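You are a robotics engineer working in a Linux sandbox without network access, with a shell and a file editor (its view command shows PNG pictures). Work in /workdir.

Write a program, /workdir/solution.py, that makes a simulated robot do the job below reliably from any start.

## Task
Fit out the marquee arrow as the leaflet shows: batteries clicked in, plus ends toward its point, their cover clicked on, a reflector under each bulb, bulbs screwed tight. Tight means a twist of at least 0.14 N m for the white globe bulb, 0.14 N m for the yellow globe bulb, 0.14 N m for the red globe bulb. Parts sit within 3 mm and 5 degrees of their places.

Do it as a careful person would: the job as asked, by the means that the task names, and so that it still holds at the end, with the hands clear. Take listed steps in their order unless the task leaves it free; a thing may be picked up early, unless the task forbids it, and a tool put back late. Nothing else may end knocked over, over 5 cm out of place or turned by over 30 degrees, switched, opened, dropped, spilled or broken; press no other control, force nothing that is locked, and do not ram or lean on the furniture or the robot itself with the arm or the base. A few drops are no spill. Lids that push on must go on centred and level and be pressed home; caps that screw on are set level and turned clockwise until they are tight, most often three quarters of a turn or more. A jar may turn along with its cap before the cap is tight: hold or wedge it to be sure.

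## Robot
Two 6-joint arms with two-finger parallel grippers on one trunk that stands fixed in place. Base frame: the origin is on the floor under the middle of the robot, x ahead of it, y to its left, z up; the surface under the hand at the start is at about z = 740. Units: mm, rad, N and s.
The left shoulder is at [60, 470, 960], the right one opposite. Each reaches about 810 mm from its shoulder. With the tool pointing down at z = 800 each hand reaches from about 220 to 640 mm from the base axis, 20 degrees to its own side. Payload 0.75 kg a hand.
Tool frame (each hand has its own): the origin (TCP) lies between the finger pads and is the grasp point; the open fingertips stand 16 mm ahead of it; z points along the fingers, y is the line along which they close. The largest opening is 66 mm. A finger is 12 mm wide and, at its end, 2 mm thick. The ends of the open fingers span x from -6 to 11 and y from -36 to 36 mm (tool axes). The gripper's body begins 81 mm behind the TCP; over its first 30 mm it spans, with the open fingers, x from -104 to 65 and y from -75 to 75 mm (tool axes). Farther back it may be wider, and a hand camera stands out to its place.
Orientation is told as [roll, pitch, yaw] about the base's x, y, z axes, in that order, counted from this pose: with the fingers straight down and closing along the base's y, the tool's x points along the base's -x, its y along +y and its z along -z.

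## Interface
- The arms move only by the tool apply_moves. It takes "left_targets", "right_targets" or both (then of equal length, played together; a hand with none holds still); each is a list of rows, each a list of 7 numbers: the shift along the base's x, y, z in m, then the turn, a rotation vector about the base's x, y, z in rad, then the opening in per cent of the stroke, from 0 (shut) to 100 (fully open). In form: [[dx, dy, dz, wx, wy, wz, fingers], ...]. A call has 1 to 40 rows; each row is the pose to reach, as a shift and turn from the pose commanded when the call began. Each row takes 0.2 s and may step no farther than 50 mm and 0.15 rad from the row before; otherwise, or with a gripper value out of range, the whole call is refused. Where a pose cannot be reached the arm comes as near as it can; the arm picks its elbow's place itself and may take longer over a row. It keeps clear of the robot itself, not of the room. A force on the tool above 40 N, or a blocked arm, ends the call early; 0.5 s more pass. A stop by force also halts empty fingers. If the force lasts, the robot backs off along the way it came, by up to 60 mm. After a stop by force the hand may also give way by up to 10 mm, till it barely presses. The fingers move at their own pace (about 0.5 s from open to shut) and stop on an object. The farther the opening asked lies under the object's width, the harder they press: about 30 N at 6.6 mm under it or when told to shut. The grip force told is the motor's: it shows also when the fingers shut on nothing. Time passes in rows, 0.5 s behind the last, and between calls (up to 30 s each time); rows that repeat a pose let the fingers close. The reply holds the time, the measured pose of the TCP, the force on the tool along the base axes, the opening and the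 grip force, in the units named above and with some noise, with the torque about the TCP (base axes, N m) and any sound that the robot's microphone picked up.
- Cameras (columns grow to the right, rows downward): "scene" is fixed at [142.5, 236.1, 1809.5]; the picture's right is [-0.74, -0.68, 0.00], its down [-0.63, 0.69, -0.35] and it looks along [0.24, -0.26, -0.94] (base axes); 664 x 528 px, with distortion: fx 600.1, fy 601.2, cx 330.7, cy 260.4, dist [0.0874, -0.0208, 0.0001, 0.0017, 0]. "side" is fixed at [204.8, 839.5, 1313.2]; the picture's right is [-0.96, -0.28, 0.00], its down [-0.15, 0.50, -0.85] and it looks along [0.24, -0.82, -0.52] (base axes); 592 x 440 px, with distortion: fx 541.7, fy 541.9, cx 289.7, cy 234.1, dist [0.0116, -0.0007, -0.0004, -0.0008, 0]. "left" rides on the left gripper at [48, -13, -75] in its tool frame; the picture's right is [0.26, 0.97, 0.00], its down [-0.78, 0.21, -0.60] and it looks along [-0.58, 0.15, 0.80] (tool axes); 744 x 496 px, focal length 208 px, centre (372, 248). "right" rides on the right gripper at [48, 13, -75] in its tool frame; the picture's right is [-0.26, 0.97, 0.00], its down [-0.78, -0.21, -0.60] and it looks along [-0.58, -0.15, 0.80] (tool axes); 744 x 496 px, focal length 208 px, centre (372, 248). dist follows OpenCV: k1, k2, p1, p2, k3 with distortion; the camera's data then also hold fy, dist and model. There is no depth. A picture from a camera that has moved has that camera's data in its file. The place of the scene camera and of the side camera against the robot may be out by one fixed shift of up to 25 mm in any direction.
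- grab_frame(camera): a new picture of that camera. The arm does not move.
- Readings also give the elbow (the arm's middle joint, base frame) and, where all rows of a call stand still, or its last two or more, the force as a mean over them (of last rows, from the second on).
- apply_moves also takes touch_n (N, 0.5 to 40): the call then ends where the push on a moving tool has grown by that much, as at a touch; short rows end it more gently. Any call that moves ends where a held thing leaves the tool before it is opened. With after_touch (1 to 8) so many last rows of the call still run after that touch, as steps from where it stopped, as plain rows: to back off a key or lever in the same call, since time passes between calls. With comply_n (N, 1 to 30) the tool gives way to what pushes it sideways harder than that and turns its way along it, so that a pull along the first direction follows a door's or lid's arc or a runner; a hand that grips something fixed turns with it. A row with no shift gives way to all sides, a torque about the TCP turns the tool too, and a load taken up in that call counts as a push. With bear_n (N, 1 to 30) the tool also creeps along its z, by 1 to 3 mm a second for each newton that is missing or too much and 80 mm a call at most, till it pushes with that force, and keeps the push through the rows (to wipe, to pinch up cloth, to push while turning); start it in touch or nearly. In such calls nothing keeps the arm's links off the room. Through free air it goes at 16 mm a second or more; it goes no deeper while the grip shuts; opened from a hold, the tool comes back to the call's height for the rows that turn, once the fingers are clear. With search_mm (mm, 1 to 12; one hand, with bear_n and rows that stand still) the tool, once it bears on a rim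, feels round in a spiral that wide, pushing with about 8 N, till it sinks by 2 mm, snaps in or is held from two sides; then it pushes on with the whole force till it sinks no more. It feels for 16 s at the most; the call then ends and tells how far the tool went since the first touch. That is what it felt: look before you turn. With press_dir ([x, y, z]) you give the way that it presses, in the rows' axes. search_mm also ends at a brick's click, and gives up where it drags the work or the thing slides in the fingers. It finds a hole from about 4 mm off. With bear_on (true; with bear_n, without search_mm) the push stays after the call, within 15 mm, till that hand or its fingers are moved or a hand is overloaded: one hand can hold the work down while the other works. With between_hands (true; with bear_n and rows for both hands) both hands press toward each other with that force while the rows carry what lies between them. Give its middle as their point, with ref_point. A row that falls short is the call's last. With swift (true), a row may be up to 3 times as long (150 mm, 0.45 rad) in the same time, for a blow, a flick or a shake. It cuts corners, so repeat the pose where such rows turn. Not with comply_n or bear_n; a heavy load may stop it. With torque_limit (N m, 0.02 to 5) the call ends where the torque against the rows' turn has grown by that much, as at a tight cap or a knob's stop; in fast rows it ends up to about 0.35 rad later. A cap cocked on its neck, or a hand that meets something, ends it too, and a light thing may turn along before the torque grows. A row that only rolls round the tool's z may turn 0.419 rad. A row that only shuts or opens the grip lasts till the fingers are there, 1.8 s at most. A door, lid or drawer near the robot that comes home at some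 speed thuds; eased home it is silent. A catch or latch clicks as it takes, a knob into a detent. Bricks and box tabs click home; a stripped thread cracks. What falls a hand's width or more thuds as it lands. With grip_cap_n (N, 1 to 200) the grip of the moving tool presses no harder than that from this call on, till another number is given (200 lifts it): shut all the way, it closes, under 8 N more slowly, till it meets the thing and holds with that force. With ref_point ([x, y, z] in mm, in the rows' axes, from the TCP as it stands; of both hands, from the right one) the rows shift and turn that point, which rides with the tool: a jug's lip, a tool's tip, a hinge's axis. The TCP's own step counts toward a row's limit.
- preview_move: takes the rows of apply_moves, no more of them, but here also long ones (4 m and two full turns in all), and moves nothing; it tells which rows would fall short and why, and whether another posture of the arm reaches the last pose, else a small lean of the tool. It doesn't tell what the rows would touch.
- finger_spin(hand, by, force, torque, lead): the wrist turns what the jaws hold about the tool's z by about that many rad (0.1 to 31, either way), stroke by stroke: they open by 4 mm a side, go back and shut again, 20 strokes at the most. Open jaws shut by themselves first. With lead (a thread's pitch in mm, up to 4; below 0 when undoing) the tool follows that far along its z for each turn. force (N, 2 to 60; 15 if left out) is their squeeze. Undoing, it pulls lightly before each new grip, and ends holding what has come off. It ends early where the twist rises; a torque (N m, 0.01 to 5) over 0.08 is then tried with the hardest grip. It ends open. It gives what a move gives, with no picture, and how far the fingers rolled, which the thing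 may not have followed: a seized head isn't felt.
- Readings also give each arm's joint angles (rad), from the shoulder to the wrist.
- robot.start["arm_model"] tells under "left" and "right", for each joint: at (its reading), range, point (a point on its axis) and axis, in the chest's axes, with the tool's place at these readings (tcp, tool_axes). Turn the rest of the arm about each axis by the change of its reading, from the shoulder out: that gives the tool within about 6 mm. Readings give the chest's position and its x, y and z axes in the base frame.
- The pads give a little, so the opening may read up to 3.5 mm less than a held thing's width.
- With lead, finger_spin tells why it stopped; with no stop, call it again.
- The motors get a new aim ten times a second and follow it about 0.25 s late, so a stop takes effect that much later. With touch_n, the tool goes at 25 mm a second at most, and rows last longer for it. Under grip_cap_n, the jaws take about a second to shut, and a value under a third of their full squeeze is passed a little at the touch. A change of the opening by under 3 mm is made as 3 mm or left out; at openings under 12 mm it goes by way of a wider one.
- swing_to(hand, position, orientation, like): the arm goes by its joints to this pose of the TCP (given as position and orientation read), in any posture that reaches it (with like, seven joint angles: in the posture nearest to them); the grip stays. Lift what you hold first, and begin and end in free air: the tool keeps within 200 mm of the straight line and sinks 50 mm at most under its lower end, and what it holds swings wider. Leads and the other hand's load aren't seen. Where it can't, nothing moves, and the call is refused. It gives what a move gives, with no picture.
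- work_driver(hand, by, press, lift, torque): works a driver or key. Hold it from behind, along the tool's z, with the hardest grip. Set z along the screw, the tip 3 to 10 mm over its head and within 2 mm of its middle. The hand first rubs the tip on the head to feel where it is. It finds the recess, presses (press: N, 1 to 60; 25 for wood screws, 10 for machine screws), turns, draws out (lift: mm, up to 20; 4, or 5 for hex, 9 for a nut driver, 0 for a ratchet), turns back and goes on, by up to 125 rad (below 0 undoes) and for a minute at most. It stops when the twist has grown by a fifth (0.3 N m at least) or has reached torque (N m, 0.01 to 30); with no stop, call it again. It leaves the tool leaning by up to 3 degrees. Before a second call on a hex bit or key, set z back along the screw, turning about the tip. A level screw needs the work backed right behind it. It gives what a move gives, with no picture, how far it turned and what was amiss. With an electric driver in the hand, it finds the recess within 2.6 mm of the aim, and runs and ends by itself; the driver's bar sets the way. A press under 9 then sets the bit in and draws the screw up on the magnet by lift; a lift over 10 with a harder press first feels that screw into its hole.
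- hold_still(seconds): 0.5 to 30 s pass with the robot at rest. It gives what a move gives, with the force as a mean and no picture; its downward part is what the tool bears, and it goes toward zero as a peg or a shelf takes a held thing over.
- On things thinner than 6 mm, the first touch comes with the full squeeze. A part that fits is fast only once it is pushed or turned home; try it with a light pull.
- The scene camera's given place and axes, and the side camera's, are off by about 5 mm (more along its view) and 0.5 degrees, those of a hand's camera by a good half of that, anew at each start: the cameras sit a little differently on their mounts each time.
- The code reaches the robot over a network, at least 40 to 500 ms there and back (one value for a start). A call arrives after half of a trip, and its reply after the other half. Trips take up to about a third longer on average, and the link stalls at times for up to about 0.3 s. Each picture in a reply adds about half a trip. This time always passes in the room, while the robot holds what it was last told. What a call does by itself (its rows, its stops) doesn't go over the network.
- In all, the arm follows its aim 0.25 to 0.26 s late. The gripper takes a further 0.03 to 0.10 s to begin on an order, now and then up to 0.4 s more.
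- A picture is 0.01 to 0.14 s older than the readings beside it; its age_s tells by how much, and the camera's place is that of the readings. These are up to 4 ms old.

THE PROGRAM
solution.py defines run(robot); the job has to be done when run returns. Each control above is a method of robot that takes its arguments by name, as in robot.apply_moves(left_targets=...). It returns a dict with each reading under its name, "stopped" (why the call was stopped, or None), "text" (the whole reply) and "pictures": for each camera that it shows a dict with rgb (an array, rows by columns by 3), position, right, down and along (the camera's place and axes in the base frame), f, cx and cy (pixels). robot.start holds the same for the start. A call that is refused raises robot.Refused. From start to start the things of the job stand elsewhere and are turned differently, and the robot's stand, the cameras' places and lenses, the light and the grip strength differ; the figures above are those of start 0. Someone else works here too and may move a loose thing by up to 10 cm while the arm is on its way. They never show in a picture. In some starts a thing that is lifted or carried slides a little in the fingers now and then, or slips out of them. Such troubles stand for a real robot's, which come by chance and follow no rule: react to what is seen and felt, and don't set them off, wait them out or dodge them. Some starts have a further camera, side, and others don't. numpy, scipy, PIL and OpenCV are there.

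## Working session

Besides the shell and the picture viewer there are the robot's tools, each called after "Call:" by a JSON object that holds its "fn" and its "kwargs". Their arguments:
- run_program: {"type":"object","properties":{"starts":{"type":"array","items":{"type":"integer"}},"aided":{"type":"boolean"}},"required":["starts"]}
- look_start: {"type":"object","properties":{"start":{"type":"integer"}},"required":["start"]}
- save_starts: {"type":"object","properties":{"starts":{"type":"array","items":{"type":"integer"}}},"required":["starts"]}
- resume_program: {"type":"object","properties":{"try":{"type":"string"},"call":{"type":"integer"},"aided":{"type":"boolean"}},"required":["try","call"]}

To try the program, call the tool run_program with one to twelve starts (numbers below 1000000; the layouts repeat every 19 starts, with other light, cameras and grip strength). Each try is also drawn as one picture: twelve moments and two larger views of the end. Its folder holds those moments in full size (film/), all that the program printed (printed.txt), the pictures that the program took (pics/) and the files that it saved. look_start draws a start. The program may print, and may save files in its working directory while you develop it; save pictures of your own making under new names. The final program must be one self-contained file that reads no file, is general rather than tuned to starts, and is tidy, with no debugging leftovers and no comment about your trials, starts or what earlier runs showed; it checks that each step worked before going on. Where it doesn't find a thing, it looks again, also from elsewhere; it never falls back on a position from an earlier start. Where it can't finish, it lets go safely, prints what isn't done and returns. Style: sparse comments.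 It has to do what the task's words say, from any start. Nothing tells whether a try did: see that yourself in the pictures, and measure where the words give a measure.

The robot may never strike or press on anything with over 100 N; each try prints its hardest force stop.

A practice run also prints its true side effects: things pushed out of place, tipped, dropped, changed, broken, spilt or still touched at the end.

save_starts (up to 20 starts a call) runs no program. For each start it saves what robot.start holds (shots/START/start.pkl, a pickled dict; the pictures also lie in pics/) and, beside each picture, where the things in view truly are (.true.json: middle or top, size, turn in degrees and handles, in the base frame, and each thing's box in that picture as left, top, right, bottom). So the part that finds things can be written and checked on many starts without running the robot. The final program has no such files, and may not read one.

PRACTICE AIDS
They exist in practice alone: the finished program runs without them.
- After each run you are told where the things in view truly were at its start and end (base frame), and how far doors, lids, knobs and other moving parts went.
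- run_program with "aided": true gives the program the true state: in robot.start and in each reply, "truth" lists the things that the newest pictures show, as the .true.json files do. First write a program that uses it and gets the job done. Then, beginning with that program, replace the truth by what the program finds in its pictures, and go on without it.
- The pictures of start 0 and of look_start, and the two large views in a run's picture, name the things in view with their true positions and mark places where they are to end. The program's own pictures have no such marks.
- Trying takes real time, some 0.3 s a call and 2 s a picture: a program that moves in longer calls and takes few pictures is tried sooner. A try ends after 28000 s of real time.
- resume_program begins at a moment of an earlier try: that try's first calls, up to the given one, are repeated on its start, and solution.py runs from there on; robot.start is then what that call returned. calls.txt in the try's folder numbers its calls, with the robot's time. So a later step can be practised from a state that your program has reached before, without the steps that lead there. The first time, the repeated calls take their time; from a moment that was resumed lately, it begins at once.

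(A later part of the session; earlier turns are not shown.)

Call:
{"fn": "run_program", "kwargs": {"starts": [48,67,60,62,65,68,69,73,75,71,63,72], "aided": true}}

```text
start 48: the program ran to its end; ended at 1919 s after 980 calls; force stops 0; side effects: none; picture: runs/032_start48/film.png
truly, at the start (base frame, mm): red marquee arrow middle [575.0, 42.0, 752.0], turned -91.0 degrees; silver reflector middle [513.0, 443.0, 752.0], turned 90.0 degrees; silver reflector middle [513.0, 365.0, 752.0], turned 90.0 degrees; silver reflector middle [513.0, 287.0, 752.0], turned 90.0 degrees; silver reflector middle [608.0, 407.0, 752.0], turned 90.0 degrees; silver reflector middle [608.0, 323.0, 752.0], turned 90.0 degrees; green battery middle [428.0, 435.0, 751.0], turned -90.0 degrees; green battery middle [428.0, 365.0, 751.0], turned 90.0 degrees; green battery middle [428.0, 295.0, 751.0], turned -90.0 degrees; battery cover middle [463.0, -307.0, 754.0], turned -90.0 degrees; white globe bulb middle [538.0, -345.0, 775.0], turned 90.0 degrees; white globe bulb middle [523.0, -164.0, 766.0], turned 90.0 degrees; yellow globe bulb middle [628.0, -379.0, 775.0], turned 90.0 degrees; yellow globe bulb middle [538.0, -265.0, 775.0], turned 90.0 degrees; red globe bulb middle [628.0, -305.0, 775.0], turned 90.0 degrees; bulb tray middle [538.0, -305.0, 749.0], turned -90.0 degrees
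truly, at the end (base frame, mm): red marquee arrow middle [565.0, 29.0, 752.0], turned -83.0 degrees; silver reflector middle [556.0, 96.0, 753.0], turned -12.0 degrees; silver reflector middle [565.0, 26.0, 753.0], turned -35.0 degrees; silver reflector middle [616.0, -23.0, 753.0], turned 146.0 degrees; silver reflector middle [527.0, -33.0, 753.0], turned -22.0 degrees; silver reflector middle [577.0, -83.0, 753.0], turned 115.0 degrees; green battery middle [549.0, 166.0, 756.0], turned -82.0 degrees; green battery middle [567.0, 168.0, 756.0], turned -84.0 degrees; green battery middle [531.0, 163.0, 756.0], turned -83.0 degrees; battery cover middle [549.0, 166.0, 769.0], turned 97.0 degrees; white globe bulb middle [557.0, 96.0, 781.0], turned -133.0 degrees; white globe bulb middle [565.0, 27.0, 781.0], turned 116.0 degrees; yellow globe bulb middle [616.0, -22.0, 781.0], turned -23.0 degrees; yellow globe bulb middle [527.0, -32.0, 781.0], turned -31.0 degrees; red globe bulb middle [578.0, -83.0, 781.0], turned -44.0 degrees; reflector tray middle [537.0, 365.0, 746.0], turned -90.0 degrees
Trying again: the reflector is not where it was seen
/workdir/dev/cur.py:1152: RuntimeWarning: overflow encountered in multiply
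  return cv2.distanceTransform(np.uint8(mask == 0), cv2.DIST_L2, 5) * PIXEL

start 67: the program ran to its end; ended at 1535 s after 948 calls; force stops 0; side effects: none; picture: runs/032_start67/film.png
truly, at the start (base frame, mm): red marquee arrow middle [575.0, 41.0, 752.0], turned -91.0 degrees; silver reflector middle [513.0, 443.0, 752.0], turned 90.0 degrees; silver reflector middle [513.0, 365.0, 752.0], turned 90.0 degrees; silver reflector middle [513.0, 287.0, 752.0], turned 90.0 degrees; silver reflector middle [608.0, 407.0, 752.0], turned 90.0 degrees; silver reflector middle [608.0, 323.0, 752.0], turned 90.0 degrees; green battery middle [428.0, 435.0, 751.0], turned -90.0 degrees; green battery middle [428.0, 365.0, 751.0], turned 90.0 degrees; green battery middle [428.0, 295.0, 751.0], turned -90.0 degrees; battery cover middle [463.0, -307.0, 754.0], turned -90.0 degrees; white globe bulb middle [538.0, -345.0, 775.0], turned 90.0 degrees; white globe bulb middle [523.0, -165.0, 766.0], turned 90.0 degrees; yellow globe bulb middle [628.0, -379.0, 775.0], turned 90.0 degrees; yellow globe bulb middle [538.0, -265.0, 775.0], turned 90.0 degrees; red globe bulb middle [628.0, -305.0, 775.0], turned 90.0 degrees; reflector tray middle [538.0, 365.0, 746.0], turned -90.0 degrees
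truly, at the end (base frame, mm): red marquee arrow middle [550.0, 17.0, 752.0], turned -85.0 degrees; silver reflector middle [544.0, 84.0, 753.0], turned 35.0 degrees; silver reflector middle [551.0, 14.0, 753.0], turned -36.0 degrees; silver reflector middle [600.0, -36.0, 753.0], turned -25.0 degrees; silver reflector middle [511.0, -44.0, 753.0], turned -24.0 degrees; silver reflector middle [560.0, -96.0, 753.0], turned 96.0 degrees; green battery middle [539.0, 154.0, 756.0], turned -85.0 degrees; green battery middle [557.0, 156.0, 756.0], turned -85.0 degrees; green battery middle [521.0, 153.0, 757.0], turned -86.0 degrees; battery cover middle [539.0, 154.0, 769.0], turned 95.0 degrees; white globe bulb middle [545.0, 84.0, 781.0], turned -125.0 degrees; white globe bulb middle [551.0, 15.0, 781.0], turned -125.0 degrees; yellow globe bulb middle [600.0, -36.0, 781.0], turned -25.0 degrees; yellow globe bulb middle [510.0, -43.0, 781.0], turned -25.0 degrees; red globe bulb middle [560.0, -95.0, 781.0], turned -32.0 degrees; reflector tray middle [539.0, 367.0, 746.0], turned -91.0 degrees
Trying again: the reflector is not where it was seen
/workdir/dev/cur.py:1152: RuntimeWarning: overflow encountered in multiply
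  return cv2.distanceTransform(np.uint8(mask == 0), cv2.DIST_L2, 5) * PIXEL

start 60: the program ran to its end; ended at 12 s after 6 calls; force stops 0; side effects: none; picture: runs/032_start60/film.png
truly, at the start (base frame, mm): red marquee arrow middle [463.0, -20.0, 752.0], turned -90.0 degrees; silver reflector middle [440.0, 422.0, 752.0], turned 80.0 degrees; silver reflector middle [426.0, 345.0, 752.0], turned 80.0 degrees; silver reflector middle [413.0, 268.0, 752.0], turned 80.0 degrees; silver reflector middle [527.0, 370.0, 752.0], turned 80.0 degrees; silver reflector middle [513.0, 287.0, 752.0], turned 80.0 degrees; green battery middle [355.0, 429.0, 751.0], turned -100.0 degrees; green battery middle [343.0, 360.0, 751.0], turned 80.0 degrees; green battery middle [330.0, 291.0, 751.0], turned -100.0 degrees; battery cover middle [350.0, -353.0, 754.0], turned -89.0 degrees; white globe bulb middle [437.0, -392.0, 775.0], turned 91.0 degrees; white globe bulb middle [649.0, -269.0, 755.0], turned -109.0 degrees; yellow globe bulb middle [528.0, -424.0, 775.0], turned 91.0 degrees; yellow globe bulb middle [436.0, -312.0, 775.0], turned 91.0 degrees; red globe bulb middle [526.0, -350.0, 775.0], turned 91.0 degrees; bulb tray middle [436.0, -352.0, 749.0], turned -89.0 degrees
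truly, at the end (base frame, mm): red marquee arrow middle [463.0, -20.0, 752.0], turned -90.0 degrees; silver reflector middle [440.0, 422.0, 752.0], turned 80.0 degrees; silver reflector middle [426.0, 345.0, 752.0], turned 80.0 degrees; silver reflector middle [413.0, 268.0, 752.0], turned 80.0 degrees; silver reflector middle [527.0, 370.0, 752.0], turned 80.0 degrees; silver reflector middle [513.0, 287.0, 752.0], turned 80.0 degrees; green battery middle [355.0, 429.0, 751.0], turned -100.0 degrees; green battery middle [343.0, 360.0, 751.0], turned 80.0 degrees; green battery middle [330.0, 291.0, 751.0], turned -100.0 degrees; battery cover middle [350.0, -353.0, 754.0], turned -89.0 degrees; white globe bulb middle [437.0, -392.0, 775.0], turned 91.0 degrees; white globe bulb middle [649.0, -269.0, 755.0], turned -109.0 degrees; yellow globe bulb middle [528.0, -424.0, 775.0], turned 91.0 degrees; yellow globe bulb middle [436.0, -312.0, 775.0], turned 91.0 degrees; red globe bulb middle [526.0, -350.0, 775.0], turned 91.0 degrees; bulb tray middle [436.0, -352.0, 749.0], turned -89.0 degrees

start 62: the program ran to its end; ended at 1508 s after 707 calls; force stops 0; side effects: none; picture: runs/032_start62/film.png
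truly, at the start (base frame, mm): red marquee arrow middle [418.0, -21.0, 752.0], turned -89.0 degrees; silver reflector middle [363.0, 393.0, 752.0], turned 90.0 degrees; silver reflector middle [363.0, 315.0, 752.0], turned 90.0 degrees; silver reflector middle [363.0, 237.0, 752.0], turned 90.0 degrees; silver reflector middle [497.0, 364.0, 752.0], turned -142.0 degrees; silver reflector middle [491.0, 253.0, 752.0], turned -152.0 degrees; green battery middle [278.0, 385.0, 751.0], turned -90.0 degrees; green battery middle [278.0, 315.0, 751.0], turned 90.0 degrees; green battery middle [278.0, 245.0, 751.0], turned -90.0 degrees; battery cover middle [338.0, -360.0, 754.0], turned -87.0 degrees; white globe bulb middle [427.0, -395.0, 775.0], turned 93.0 degrees; white globe bulb middle [345.0, -291.0, 759.0], turned -74.0 degrees; yellow globe bulb middle [519.0, -423.0, 775.0], turned 93.0 degrees; yellow globe bulb middle [422.0, -315.0, 775.0], turned 93.0 degrees; red globe bulb middle [514.0, -350.0, 775.0], turned 93.0 degrees; reflector tray middle [388.0, 315.0, 746.0], turned -90.0 degrees
truly, at the end (base frame, mm): red marquee arrow middle [294.0, -18.0, 752.0], turned -102.0 degrees; silver reflector middle [308.0, 47.0, 753.0], turned 47.0 degrees; silver reflector middle [293.0, -20.0, 753.0], turned 7.0 degrees; silver reflector middle [325.0, -83.0, 753.0], turned 84.0 degrees; silver reflector middle [237.0, -63.0, 753.0], turned 124.0 degrees; silver reflector middle [269.0, -127.0, 753.0], turned 115.0 degrees; green battery middle [324.0, 117.0, 756.0], turned -103.0 degrees; green battery middle [341.0, 113.0, 756.0], turned -103.0 degrees; green battery middle [306.0, 121.0, 756.0], turned -103.0 degrees; battery cover middle [324.0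, 117.0, 769.0], turned -102.0 degrees; white globe bulb middle [425.0, -395.0, 775.0], turned 93.0 degrees; white globe bulb middle [293.0, -20.0, 781.0], turned 130.0 degrees; yellow globe bulb middle [326.0, -82.0, 781.0], turned -99.0 degrees; yellow globe bulb middle [238.0, -63.0, 781.0], turned -89.0 degrees; red globe bulb middle [270.0, -127.0, 781.0], turned -89.0 degrees; orange t-shirt middle [547.0, -640.0, 775.0], its own corners (two of the hem, then the upper outer ends) [[466.0, -635.0, 742.0], [542.0, -617.0, 741.0], [563.0, -738.0, 741.0], [486.0, -567.0, 743.0]], the middle of its top edge [639.0, -693.0, 742.0], 17% lying open
/workdir/dev/cur.py:1152: RuntimeWarning: overflow encountered in multiply
  return cv2.distanceTransform(np.uint8(mask == 0), cv2.DIST_L2, 5) * PIXEL
Trying again: the arrow is not where it was
Trying again: the arrow is not where it was
Trying again: the arrow is not where it was
Trying again: the arrow is not where it was
Trying again: the arrow is not where it was
Trying again: the arrow is not where it was
Trying again: the arrow is not where it was
Trying again: the arrow is not where it was
Trying again: the arrow is not where it was

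start 65: the program ran to its end; ended at 1231 s after 740 calls; force stops 0; side effects: none; picture: runs/032_start65/film.png
truly, at the start (base frame, mm): red marquee arrow middle [448.0, -83.0, 752.0], turned -166.0 degrees; silver reflector middle [419.0, 329.0, 752.0], turned 94.0 degrees; silver reflector middle [425.0, 251.0, 752.0], turned 94.0 degrees; silver reflector middle [430.0, 173.0, 752.0], turned 94.0 degrees; silver reflector middle [548.0, 322.0, 752.0], turned -94.0 degrees; silver reflector middle [564.0, 199.0, 752.0], turned -61.0 degrees; green battery middle [335.0, 315.0, 751.0], turned -86.0 degrees; green battery middle [340.0, 245.0, 751.0], turned 94.0 degrees; green battery middle [345.0, 176.0, 751.0], turned -86.0 degrees; battery cover middle [375.0, -371.0, 754.0], turned 37.0 degrees; white globe bulb middle [461.0, -449.0, 775.0], turned 97.0 degrees; white globe bulb middle [537.0, -325.0, 775.0], turned 97.0 degrees; yellow globe bulb middle [554.0, -472.0, 775.0], turned 97.0 degrees; yellow globe bulb middle [451.0, -369.0, 775.0], turned 97.0 degrees; red globe bulb middle [625.0, -283.0, 755.0], turned -1.0 degrees; reflector tray middle [450.0, 253.0, 746.0], turned -86.0 degrees
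truly, at the end (base frame, mm): red marquee arrow middle [432.0, -84.0, 752.0], turned -174.0 degrees; silver reflector middle [430.0, -83.0, 753.0], turned 51.0 degrees; silver reflector middle [499.0, -76.0, 753.0], turned 1.0 degrees; silver reflector middle [380.0, -135.0, 753.0], turned 100.0 degrees; silver reflector middle [371.0, -45.0, 753.0], turned -108.0 degrees; silver reflector middle [320.0, -96.0, 753.0], turned -94.0 degrees; green battery middle [569.0, -68.0, 756.0], turned -174.0 degrees; green battery middle [571.0, -86.0, 756.0], turned -174.0 degrees; green battery middle [567.0, -51.0, 756.0], turned -174.0 degrees; battery cover middle [569.0, -68.0, 769.0], turned 6.0 degrees; white globe bulb middle [430.0, -84.0, 781.0], turned -46.0 degrees; white globe bulb middle [499.0, -76.0, 781.0], turned -66.0 degrees; yellow globe bulb middle [381.0, -135.0, 781.0], turned -44.0 degrees; yellow globe bulb middle [371.0, -45.0, 781.0], turned -57.0 degrees; red globe bulb middle [320.0, -96.0, 781.0], turned -146.0 degrees; bulb tray middle [455.0, -409.0, 749.0], turned -83.0 degrees
/workdir/dev/cur.py:1152: RuntimeWarning: overflow encountered in multiply
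  return cv2.distanceTransform(np.uint8(mask == 0), cv2.DIST_L2, 5) * PIXEL

start 68: the program ran to its end; ended at 1370 s after 811 calls; force stops 0; side effects: none; picture: runs/032_start68/film.png
truly, at the start (base frame, mm): red marquee arrow middle [492.0, 47.0, 752.0], turned 180.0 degrees; silver reflector middle [473.0, 416.0, 752.0], turned 92.0 degrees; silver reflector middle [476.0, 338.0, 752.0], turned 92.0 degrees; silver reflector middle [479.0, 260.0, 752.0], turned 92.0 degrees; silver reflector middle [569.0, 384.0, 752.0], turned 92.0 degrees; silver reflector middle [611.0, 280.0, 752.0], turned 36.0 degrees; green battery middle [388.0, 405.0, 751.0], turned -88.0 degrees; green battery middle [391.0, 335.0, 751.0], turned 92.0 degrees; green battery middle [394.0, 265.0, 751.0], turned -88.0 degrees; battery cover middle [403.0, -309.0, 754.0], turned -89.0 degrees; white globe bulb middle [491.0, -348.0, 775.0], turned 91.0 degrees; white globe bulb middle [464.0, -154.0, 755.0], turned -100.0 degrees; yellow globe bulb middle [581.0, -380.0, 775.0], turned 91.0 degrees; yellow globe bulb middle [489.0, -268.0, 775.0], turned 91.0 degrees; red globe bulb middle [425.0, -225.0, 759.0], turned -8.0 degrees; bulb tray middle [490.0, -308.0, 749.0], turned -89.0 degrees
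truly, at the end (base frame, mm): red marquee arrow middle [471.0, 41.0, 752.0], turned 174.0 degrees; silver reflector middle [539.0, 34.0, 753.0], turned 173.0 degrees; silver reflector middle [468.0, 41.0, 753.0], turned 115.0 degrees; silver reflector middle [419.0, 91.0, 753.0], turned 74.0 degrees; silver reflector middle [411.0, 1.0, 753.0], turned 127.0 degrees; silver reflector middle [359.0, 51.0, 753.0], turned -18.0 degrees; green battery middle [608.0, 27.0, 756.0], turned 174.0 degrees; green battery middle [607.0, 9.0, 756.0], turned 175.0 degrees; green battery middle [610.0, 45.0, 756.0], turned 174.0 degrees; battery cover middle [608.0, 27.0, 769.0], turned -5.0 degrees; white globe bulb middle [539.0, 34.0, 781.0], turned -43.0 degrees; white globe bulb middle [469.0, 41.0, 781.0], turned -7.0 degrees; yellow globe bulb middle [411.0, 2.0, 781.0], turned -48.0 degrees; yellow globe bulb middle [420.0, 91.0, 781.0], turned -65.0 degrees; red globe bulb middle [359.0, 52.0, 781.0], turned 8.0 degrees; reflector tray middle [500.0, 339.0, 746.0], turned -88.0 degrees
Trying again: stopped in row 3 (right hand): the held thing left the tool; the commanded pose is now the measured one
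/workdir/dev/cur.py:1152: RuntimeWarning: overflow encountered in multiply
  return cv2.distanceTransform(np.uint8(mask == 0), cv2.DIST_L2, 5) * PIXEL

start 69: the program ran to its end; ended at 1333 s after 779 calls; force stops 0; side effects: none; picture: runs/032_start69/film.png
truly, at the start (base frame, mm): red marquee arrow middle [462.0, 35.0, 752.0], turned -94.0 degrees; silver reflector middle [420.0, 476.0, 752.0], turned 89.0 degrees; silver reflector middle [419.0, 398.0, 752.0], turned 89.0 degrees; silver reflector middle [418.0, 320.0, 752.0], turned 89.0 degrees; silver reflector middle [515.0, 439.0, 752.0], turned 89.0 degrees; silver reflector middle [514.0, 355.0, 752.0], turned 89.0 degrees; green battery middle [335.0, 469.0, 751.0], turned -91.0 degrees; green battery middle [334.0, 400.0, 751.0], turned 89.0 degrees; green battery middle [333.0, 330.0, 751.0], turned -91.0 degrees; battery cover middle [351.0, -305.0, 754.0], turned -90.0 degrees; white globe bulb middle [438.0, -345.0, 775.0], turned 90.0 degrees; white globe bulb middle [636.0, -258.0, 755.0], turned 15.0 degrees; yellow globe bulb middle [528.0, -379.0, 775.0], turned 90.0 degrees; yellow globe bulb middle [438.0, -265.0, 775.0], turned 90.0 degrees; red globe bulb middle [528.0, -305.0, 775.0], turned 90.0 degrees; reflector tray middle [444.0, 398.0, 746.0], turned -91.0 degrees
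truly, at the end (base frame, mm): red marquee arrow middle [445.0, 18.0, 752.0], turned -105.0 degrees; silver reflector middle [463.0, 84.0, 753.0], turned 45.0 degrees; silver reflector middle [444.0, 16.0, 753.0], turned 163.0 degrees; silver reflector middle [474.0, -48.0, 753.0], turned -115.0 degrees; silver reflector middle [387.0, -25.0, 753.0], turned 135.0 degrees; silver reflector middle [416.0, -90.0, 753.0], turned 114.0 degrees; green battery middle [480.0, 152.0, 756.0], turned -104.0 degrees; green battery middle [497.0, 147.0, 756.0], turned -105.0 degrees; green battery middle [462.0, 156.0, 756.0], turned -105.0 degrees; battery cover middle [480.0, 152.0, 769.0], turned 76.0 degrees; white globe bulb middle [444.0, 16.0, 781.0], turned 20.0 degrees; white globe bulb middle [462.0, 84.0, 781.0], turned 47.0 degrees; yellow globe bulb middle [475.0, -47.0, 781.0], turned 27.0 degrees; yellow globe bulb middle [387.0, -25.0, 781.0], turned 17.0 degrees; red globe bulb middle [417.0, -90.0, 781.0], turned 42.0 degrees; reflector tray middle [444.0, 398.0, 746.0], turned -91.0 degrees
/workdir/dev/cur.py:1152: RuntimeWarning: overflow encountered in multiply
  return cv2.distanceTransform(np.uint8(mask == 0), cv2.DIST_L2, 5) * PIXEL

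start 73: the program ran to its end; ended at 1308 s after 799 calls; force stops 0; side effects: none; picture: runs/032_start73/film.png
truly, at the start (base frame, mm): red marquee arrow middle [472.0, 77.0, 752.0], turned -85.0 degrees; silver reflector middle [421.0, 498.0, 752.0], turned 91.0 degrees; silver reflector middle [422.0, 420.0, 752.0], turned 91.0 degrees; silver reflector middle [423.0, 342.0, 752.0], turned 91.0 degrees; silver reflector middle [516.0, 463.0, 752.0], turned 91.0 degrees; silver reflector middle [517.0, 379.0, 752.0], turned 91.0 degrees; green battery middle [336.0, 489.0, 751.0], turned -89.0 degrees; green battery middle [337.0, 419.0, 751.0], turned 91.0 degrees; green battery middle [338.0, 349.0, 751.0], turned -89.0 degrees; battery cover middle [366.0, -213.0, 754.0], turned -91.0 degrees; white globe bulb middle [438.0, -295.0, 775.0], turned 90.0 degrees; white globe bulb middle [528.0, -181.0, 775.0], turned 90.0 degrees; yellow globe bulb middle [528.0, -329.0, 775.0], turned 90.0 degrees; yellow globe bulb middle [438.0, -215.0, 775.0], turned 90.0 degrees; red globe bulb middle [688.0, -272.0, 755.0], turned -170.0 degrees; bulb tray middle [438.0, -255.0, 749.0], turned -90.0 degrees
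truly, at the end (base frame, mm): red marquee arrow middle [452.0, 70.0, 752.0], turned -82.0 degrees; silver reflector middle [453.0, 67.0, 753.0], turned -81.0 degrees; silver reflector middle [442.0, 137.0, 753.0], turned -21.0 degrees; silver reflector middle [505.0, 21.0, 753.0], turned 89.0 degrees; silver reflector middle [416.0, 7.0, 753.0], turned -20.0 degrees; silver reflector middle [468.0, -42.0, 753.0], turned 105.0 degrees; green battery middle [433.0, 207.0, 756.0], turned -83.0 degrees; green battery middle [451.0, 209.0, 756.0], turned -82.0 degrees; green battery middle [415.0, 204.0, 757.0], turned -83.0 degrees; battery cover middle [433.0, 207.0, 769.0], turned -82.0 degrees; white globe bulb middle [452.0, 68.0, 781.0], turned -122.0 degrees; white globe bulb middle [443.0, 137.0, 781.0], turned -112.0 degrees; yellow globe bulb middle [504.0, 21.0, 781.0], turned -47.0 degrees; yellow globe bulb middle [415.0, 8.0, 781.0], turned -52.0 degrees; red globe bulb middle [468.0, -41.0, 781.0], turned 32.0 degrees; reflector tray middle [448.0, 420.0, 746.0], turned -89.0 degrees
Trying again: stopped in row 3 (right hand): the held thing left the tool; the commanded pose is now the measured one
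/workdir/dev/cur.py:1152: RuntimeWarning: overflow encountered in multiply
  return cv2.distanceTransform(np.uint8(mask == 0), cv2.DIST_L2, 5) * PIXEL

start 75: the program ran to its end; ended at 1344 s after 730 calls; force stops 0; side effects: none; picture: runs/032_start75/film.png
truly, at the start (base frame, mm): red marquee arrow middle [453.0, -77.0, 752.0], turned -91.0 degrees; silver reflector middle [376.0, 377.0, 752.0], turned 84.0 degrees; silver reflector middle [367.0, 299.0, 752.0], turned 84.0 degrees; silver reflector middle [359.0, 222.0, 752.0], turned 84.0 degrees; silver reflector middle [467.0, 292.0, 752.0], turned -139.0 degrees; silver reflector middle [485.0, 216.0, 752.0], turned 163.0 degrees; green battery middle [291.0, 378.0, 751.0], turned -96.0 degrees; green battery middle [283.0, 309.0, 751.0], turned 84.0 degrees; green battery middle [275.0, 239.0, 751.0], turned -96.0 degrees; battery cover middle [308.0, -358.0, 754.0], turned -48.0 degrees; white globe bulb middle [388.0, -445.0, 775.0], turned 90.0 degrees; white globe bulb middle [560.0, -434.0, 755.0], turned -75.0 degrees; yellow globe bulb middle [478.0, -479.0, 775.0], turned 90.0 degrees; yellow globe bulb middle [388.0, -365.0, 775.0], turned 90.0 degrees; red globe bulb middle [478.0, -405.0, 775.0], turned 90.0 degrees; reflector tray middle [392.0, 297.0, 746.0], turned -96.0 degrees
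truly, at the end (base frame, mm): red marquee arrow middle [438.0, -61.0, 752.0], turned -86.0 degrees; silver reflector middle [434.0, 7.0, 753.0], turned 16.0 degrees; silver reflector middle [438.0, -62.0, 753.0], turned -23.0 degrees; silver reflector middle [486.0, -114.0, 753.0], turned 108.0 degrees; silver reflector middle [397.0, -120.0, 753.0], turned 114.0 degrees; silver reflector middle [445.0, -172.0, 753.0], turned 77.0 degrees; green battery middle [447.0, 78.0, 756.0], turned -87.0 degrees; green battery middle [411.0, 76.0, 756.0], turned -87.0 degrees; battery cover middle [429.0, 77.0, 769.0], turned -87.0 degrees; white globe bulb middle [434.0, 7.0, 781.0], turned -77.0 degrees; white globe bulb middle [438.0, -63.0, 781.0], turned 157.0 degrees; yellow globe bulb middle [486.0, -114.0, 781.0], turned -87.0 degrees; yellow globe bulb middle [397.0, -119.0, 781.0], turned -107.0 degrees; red globe bulb middle [445.0, -172.0, 781.0], turned -97.0 degrees; bulb tray middle [388.0, -405.0, 749.0], turned -90.0 degrees; orange t-shirt middle [547.0, -690.0, 775.0], its own corners (two of the hem, then the upper outer ends) [[466.0, -685.0, 742.0], [542.0, -667.0, 741.0], [563.0, -788.0, 741.0], [486.0, -617.0, 743.0]], the middle of its top edge [639.0, -743.0, 742.0], 17% lying open
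/workdir/dev/cur.py:1152: RuntimeWarning: overflow encountered in multiply
  return cv2.distanceTransform(np.uint8(mask == 0), cv2.DIST_L2, 5) * PIXEL

start 71: the program ran to its end; ended at 1874 s after 1057 calls; force stops 0; side effects: none; picture: runs/032_start71/film.png
truly, at the start (base frame, mm): red marquee arrow middle [454.0, -16.0, 752.0], turned -169.0 degrees; silver reflector middle [427.0, 423.0, 752.0], turned 84.0 degrees; silver reflector middle [419.0, 346.0, 752.0], turned 84.0 degrees; silver reflector middle [410.0, 268.0, 752.0], turned 84.0 degrees; silver reflector middle [546.0, 371.0, 752.0], turned 170.0 degrees; silver reflector middle [508.0, 293.0, 752.0], turned 84.0 degrees; green battery middle [342.0, 425.0, 751.0], turned -96.0 degrees; green battery middle [334.0, 355.0, 751.0], turned 84.0 degrees; green battery middle [326.0, 285.0, 751.0], turned -96.0 degrees; battery cover middle [353.0, -253.0, 754.0], turned 49.0 degrees; white globe bulb middle [449.0, -349.0, 775.0], turned 94.0 degrees; white globe bulb middle [532.0, -229.0, 775.0], turned 94.0 degrees; yellow globe bulb middle [541.0, -377.0, 775.0], turned 94.0 degrees; yellow globe bulb middle [444.0, -269.0, 775.0], turned 94.0 degrees; red globe bulb middle [601.0, -189.0, 755.0], turned 79.0 degrees; reflector tray middle [443.0, 343.0, 746.0], turned -96.0 degrees
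truly, at the end (base frame, mm): red marquee arrow middle [443.0, -19.0, 752.0], turned -179.0 degrees; silver reflector middle [511.0, -18.0, 753.0], turned -30.0 degrees; silver reflector middle [441.0, -19.0, 753.0], turned 73.0 degrees; silver reflector middle [387.0, -64.0, 753.0], turned 174.0 degrees; silver reflector middle [331.0, -20.0, 753.0], turned 126.0 degrees; silver reflector middle [386.0, 26.0, 753.0], turned 75.0 degrees; green battery middle [581.0, -17.0, 756.0], turned -179.0 degrees; green battery middle [582.0, -35.0, 756.0], turned -180.0 degrees; green battery middle [581.0, 1.0, 756.0], turned -179.0 degrees; battery cover middle [581.0, -17.0, 769.0], turned 1.0 degrees; white globe bulb middle [441.0, -19.0, 781.0], turned -45.0 degrees; white globe bulb middle [511.0, -18.0, 781.0], turned -54.0 degrees; yellow globe bulb middle [388.0, -64.0, 781.0], turned -36.0 degrees; yellow globe bulb middle [387.0, 26.0, 781.0], turned -47.0 degrees; red globe bulb middle [331.0, -20.0, 781.0], turned 14.0 degrees; reflector tray middle [442.0, 339.0, 746.0], turned -95.0 degrees
Trying again: the battery cannot be put in as it is held
Trying again: the battery cannot be put in as it is held
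Trying again: stopped in row 13 (left hand): the held thing left the tool; the commanded pose is now the measured one
/workdir/dev/cur.py:1152: RuntimeWarning: overflow encountered in multiply
  return cv2.distanceTransform(np.uint8(mask == 0), cv2.DIST_L2, 5) * PIXEL

start 63: the program ran to its end; ended at 1320 s after 766 calls; force stops 0; side effects: none; picture: runs/032_start63/film.png
truly, at the start (base frame, mm): red marquee arrow middle [514.0, 31.0, 752.0], turned -92.0 degrees; silver reflector middle [409.0, 490.0, 752.0], turned 96.0 degrees; silver reflector middle [417.0, 412.0, 752.0], turned 96.0 degrees; silver reflector middle [425.0, 335.0, 752.0], turned 96.0 degrees; silver reflector middle [507.0, 464.0, 752.0], turned 96.0 degrees; silver reflector middle [516.0, 380.0, 752.0], turned 96.0 degrees; green battery middle [326.0, 474.0, 751.0], turned -84.0 degrees; green battery middle [332.0, 404.0, 751.0], turned 96.0 degrees; green battery middle [339.0, 334.0, 751.0], turned -84.0 degrees; battery cover middle [366.0, -305.0, 754.0], turned -92.0 degrees; white globe bulb middle [451.0, -349.0, 775.0], turned 88.0 degrees; white globe bulb middle [622.0, -233.0, 766.0], turned -10.0 degrees; yellow globe bulb middle [540.0, -386.0, 775.0], turned 88.0 degrees; yellow globe bulb middle [454.0, -269.0, 775.0], turned 88.0 degrees; red globe bulb middle [487.0, -204.0, 776.0], turned 74.0 degrees; reflector tray middle [442.0, 415.0, 746.0], turned -84.0 degrees
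truly, at the end (base frame, mm): red marquee arrow middle [491.0, 25.0, 752.0], turned -96.0 degrees; silver reflector middle [500.0, 93.0, 753.0], turned 57.0 degrees; silver reflector middle [491.0, 24.0, 753.0], turned 149.0 degrees; silver reflector middle [529.0, -36.0, 753.0], turned -90.0 degrees; silver reflector middle [440.0, -25.0, 753.0], turned 160.0 degrees; silver reflector middle [479.0, -87.0, 753.0], turned 109.0 degrees; green battery middle [507.0, 163.0, 756.0], turned -97.0 degrees; green battery middle [525.0, 161.0, 756.0], turned -97.0 degrees; green battery middle [489.0, 165.0, 756.0], turned -97.0 degrees; battery cover middle [507.0, 163.0, 769.0], turned -97.0 degrees; white globe bulb middle [491.0, 24.0, 781.0], turned 22.0 degrees; white globe bulb middle [499.0, 93.0, 781.0], turned -118.0 degrees; yellow globe bulb middle [530.0, -35.0, 781.0], turned 43.0 degrees; yellow globe bulb middle [440.0, -25.0, 781.0], turned 32.0 degrees; red globe bulb middle [479.0, -86.0, 781.0], turned 8.0 degrees; reflector tray middle [443.0, 415.0, 746.0], turned -84.0 degrees
Trying again: the white is not where it was seen
/workdir/dev/cur.py:1152: RuntimeWarning: overflow encountered in multiply
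  return cv2.distanceTransform(np.uint8(mask == 0), cv2.DIST_L2, 5) * PIXEL

start 72: the program ran to its end; ended at 1611 s after 939 calls; force stops 0; side effects: none; picture: runs/032_start72/film.png
truly, at the start (base frame, mm): red marquee arrow middle [508.0, 11.0, 752.0], turned 172.0 degrees; silver reflector middle [474.0, 422.0, 752.0], turned 92.0 degrees; silver reflector middle [476.0, 344.0, 752.0], turned 92.0 degrees; silver reflector middle [478.0, 266.0, 752.0], turned 92.0 degrees; silver reflector middle [570.0, 388.0, 752.0], turned 92.0 degrees; silver reflector middle [572.0, 304.0, 752.0], turned 92.0 degrees; green battery middle [389.0, 412.0, 751.0], turned -88.0 degrees; green battery middle [391.0, 342.0, 751.0], turned 92.0 degrees; green battery middle [393.0, 272.0, 751.0], turned -88.0 degrees; battery cover middle [401.0, -305.0, 754.0], turned -90.0 degrees; white globe bulb middle [488.0, -345.0, 775.0], turned 90.0 degrees; white globe bulb middle [727.0, -312.0, 755.0], turned 176.0 degrees; yellow globe bulb middle [578.0, -379.0, 775.0], turned 90.0 degrees; yellow globe bulb middle [488.0, -265.0, 775.0], turned 90.0 degrees; red globe bulb middle [448.0, -208.0, 766.0], turned -117.0 degrees; bulb tray middle [488.0, -305.0, 749.0], turned -90.0 degrees
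truly, at the end (base frame, mm): red marquee arrow middle [490.0, 3.0, 752.0], turned 168.0 degrees; silver reflector middle [556.0, -12.0, 753.0], turned 167.0 degrees; silver reflector middle [487.0, 2.0, 753.0], turned 88.0 degrees; silver reflector middle [427.0, -29.0, 753.0], turned -9.0 degrees; silver reflector middle [445.0, 58.0, 753.0], turned 39.0 degrees; silver reflector middle [380.0, 26.0, 753.0], turned 20.0 degrees; green battery middle [625.0, -26.0, 756.0], turned 168.0 degrees; green battery middle [621.0, -44.0, 756.0], turned 167.0 degrees; green battery middle [629.0, -9.0, 756.0], turned 168.0 degrees; battery cover middle [625.0, -26.0, 769.0], turned 168.0 degrees; white globe bulb middle [488.0, 3.0, 781.0], turned -56.0 degrees; white globe bulb middle [557.0, -12.0, 781.0], turned 83.0 degrees; yellow globe bulb middle [426.0, -29.0, 781.0], turned -52.0 degrees; yellow globe bulb middle [445.0, 59.0, 781.0], turned -71.0 degrees; red globe bulb middle [381.0, 26.0, 781.0], turned -174.0 degrees; reflector tray middle [501.0, 345.0, 746.0], turned -88.0 degrees
Trying again: the bulb is not in its socket
/workdir/dev/cur.py:1152: RuntimeWarning: overflow encountered in multiply
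  return cv2.distanceTransform(np.uint8(mask == 0), cv2.DIST_L2, 5) * PIXEL
```

```bash
cd /workdir; ./trc 032_start60; W=170 ./trc 032_start62 | sed -n '/white., 1/,$p' | cut -c1-170 | tail -n +25 | head -70
```

```text
[6] GAVE UP the arrow is not found [('battery', 0), ('battery', 1), ('battery', 2), ('cover', 0), ('reflector', 0), ('reflector', 1), ('reflector', 2), ('reflector', 3), ('reflector', 4), ('red', 4), ('yellow', 3), ('yellow', 2), 
[6] time 7 3.7
[6] end; real 23 s cpu 7 s
[605] turn 5.74 5.73 [-3.49 -3.47 -4.92] [1.2 2.9 -0.2] [0.04 0.2 0.06] 36.7
[613] arrow [-3.55 -3.2 -0.08 1.57 1.83 -23.24] 0.922 153
[613] regrip [0.08 0.13 0.74] 0.944 34 TRUE [294, -20, 781] y-180 t0
[617] stopped: stopped in row 8 (right hand): the torque grew by the amount asked; the commanded pose is now the measured one
[617] turn 5.74 0.781 [-1.19 0.02 -0.94] [0.9 3. -0.4] [-0.11 0.07 -0.25] 37.4
[629] tighten [-0.25 -0.12 0.19 0.2 0.2 0.22 0.21 0.24 0.17 0.28 0.17 0.27] 0.07 -1.94
[633] arrow weak 0.0679 11
[633] arrow [2.28 8.45 0.66 0.02 0.24 -123.69] 0.0884 16
[633] TROUBLE the arrow is not where it was
[633] checkpoint trouble
[637] scene arrow None had [291.53 -17.89 -1.49] TRUE [294, -18, 752] y-102 t0
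[637] trays [0.01 0.13 -3.14] [-1.71 -0.43 -0.]
[637] listed white [425. -394. 784.] 1 TRUE [425, -395, 775] y93 t0
[642] arrow weak 0.0566 9
[642] arrow [4.34 0.14 0.08 -0.48 -0.01 -162.51] 0.119 20
[642] TROUBLE the arrow is not where it was
[642] checkpoint trouble
[646] scene arrow None had [291.53 -17.89 -1.49] TRUE [294, -18, 752] y-102 t0
[646] trays [-0. -0.03 0.] [0.02 0.01 -0.]
[646] listed white [425. -394. 784.] 1 TRUE [425, -395, 775] y93 t0
[651] arrow weak 0.0566 9
[651] arrow [3.69 0.31 -0.1 -0.19 0.26 -176.87] 0.125 21
[651] TROUBLE the arrow is not where it was
[651] checkpoint trouble
[655] scene arrow None had [291.53 -17.89 -1.49] TRUE [294, -18, 752] y-102 t0
[655] trays [-0.02 -0.04 -0.] [-0.03 0.05 -0.]
[655] listed white [425. -394. 784.] 1 TRUE [425, -395, 775] y93 t0
[660] arrow weak 0.0701 11
[660] arrow [4.49 1.03 0.14 0.18 -0.11 -160.54] 0.117 19
[660] TROUBLE the arrow is not where it was
[660] checkpoint trouble
[664] scene arrow None had [291.53 -17.89 -1.49] TRUE [294, -18, 752] y-102 t0
[664] trays [0.03 0.05 -0.] [0.02 -0.07 0.]
[664] listed white [425. -394. 784.] 1 TRUE [425, -395, 775] y93 t0
[669] arrow weak 0.0736 12
[669] arrow [3.8 -0.05 0.04 -0.37 0.44 -168.2] 0.113 19
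[669] TROUBLE the arrow is not where it was
[669] checkpoint trouble
[673] scene arrow None had [291.53 -17.89 -1.49] TRUE [294, -18, 752] y-102 t0
[673] trays [-0.03 -0.04 0.] [-0.02 0.06 -0.]
[673] listed white [425. -394. 784.] 1 TRUE [425, -395, 775] y93 t0
[678] arrow weak 0.0679 11
[678] arrow [4.12 0.41 0.04 -0.4 -0.31 -165.95] 0.107 18
[678] TROUBLE the arrow is not where it was
[678] checkpoint trouble
[682] scene arrow None had [291.53 -17.89 -1.49] TRUE [294, -18, 752] y-102 t0
[682] trays [-0.02 0.07 -0.] [-0.01 -0.01 0.]
[682] listed white [425. -394. 784.] 1 TRUE [425, -395, 775] y93 t0
[687] arrow weak 0.0701 11
[687] arrow [4. 0.54 0.51 -0.33 -0.27 -159.25] 0.129 21
[687] TROUBLE the arrow is not where it was
[687] checkpoint trouble
[691] scene arrow None had [291.53 -17.89 -1.49] TRUE [294, -18, 752] y-102 t0
[691] trays [0.04 -0.02 0.] [0.03 -0.01 -0.]
[691] listed white [425. -394. 784.] 1 TRUE [425, -395, 775] y93 t0
[696] arrow weak 0.051 8
[696] arrow [3.92 0.24 0.26 -0.27 0.84 -166.74] 0.13 21
[696] TROUBLE the arrow is not where it was
[696] checkpoint trouble
[700] scene arrow None had [291.53 -17.89 -1.49] TRUE [294, -18, 752] y-102 t0
[700] trays [0. 0. 0.] [-0.02 0.02 0.]
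[700] listed white [425. -394. 784.] 1 TRUE [425, -395, 775] y93 t0
[705] arrow weak 0.0692 11
[705] arrow [3.62 -0.04 0.3 -0.35 0.69 -174.56] 0.118 20
[705] TROUBLE the arrow is not where it was
[705] checkpoint trouble
[705] GAVE UP the arrow is not where it was [('white', 1), ('white', 0)]
[707] time 1507.4 586.7
[707] end; real 2004 s cpu 100 s
```

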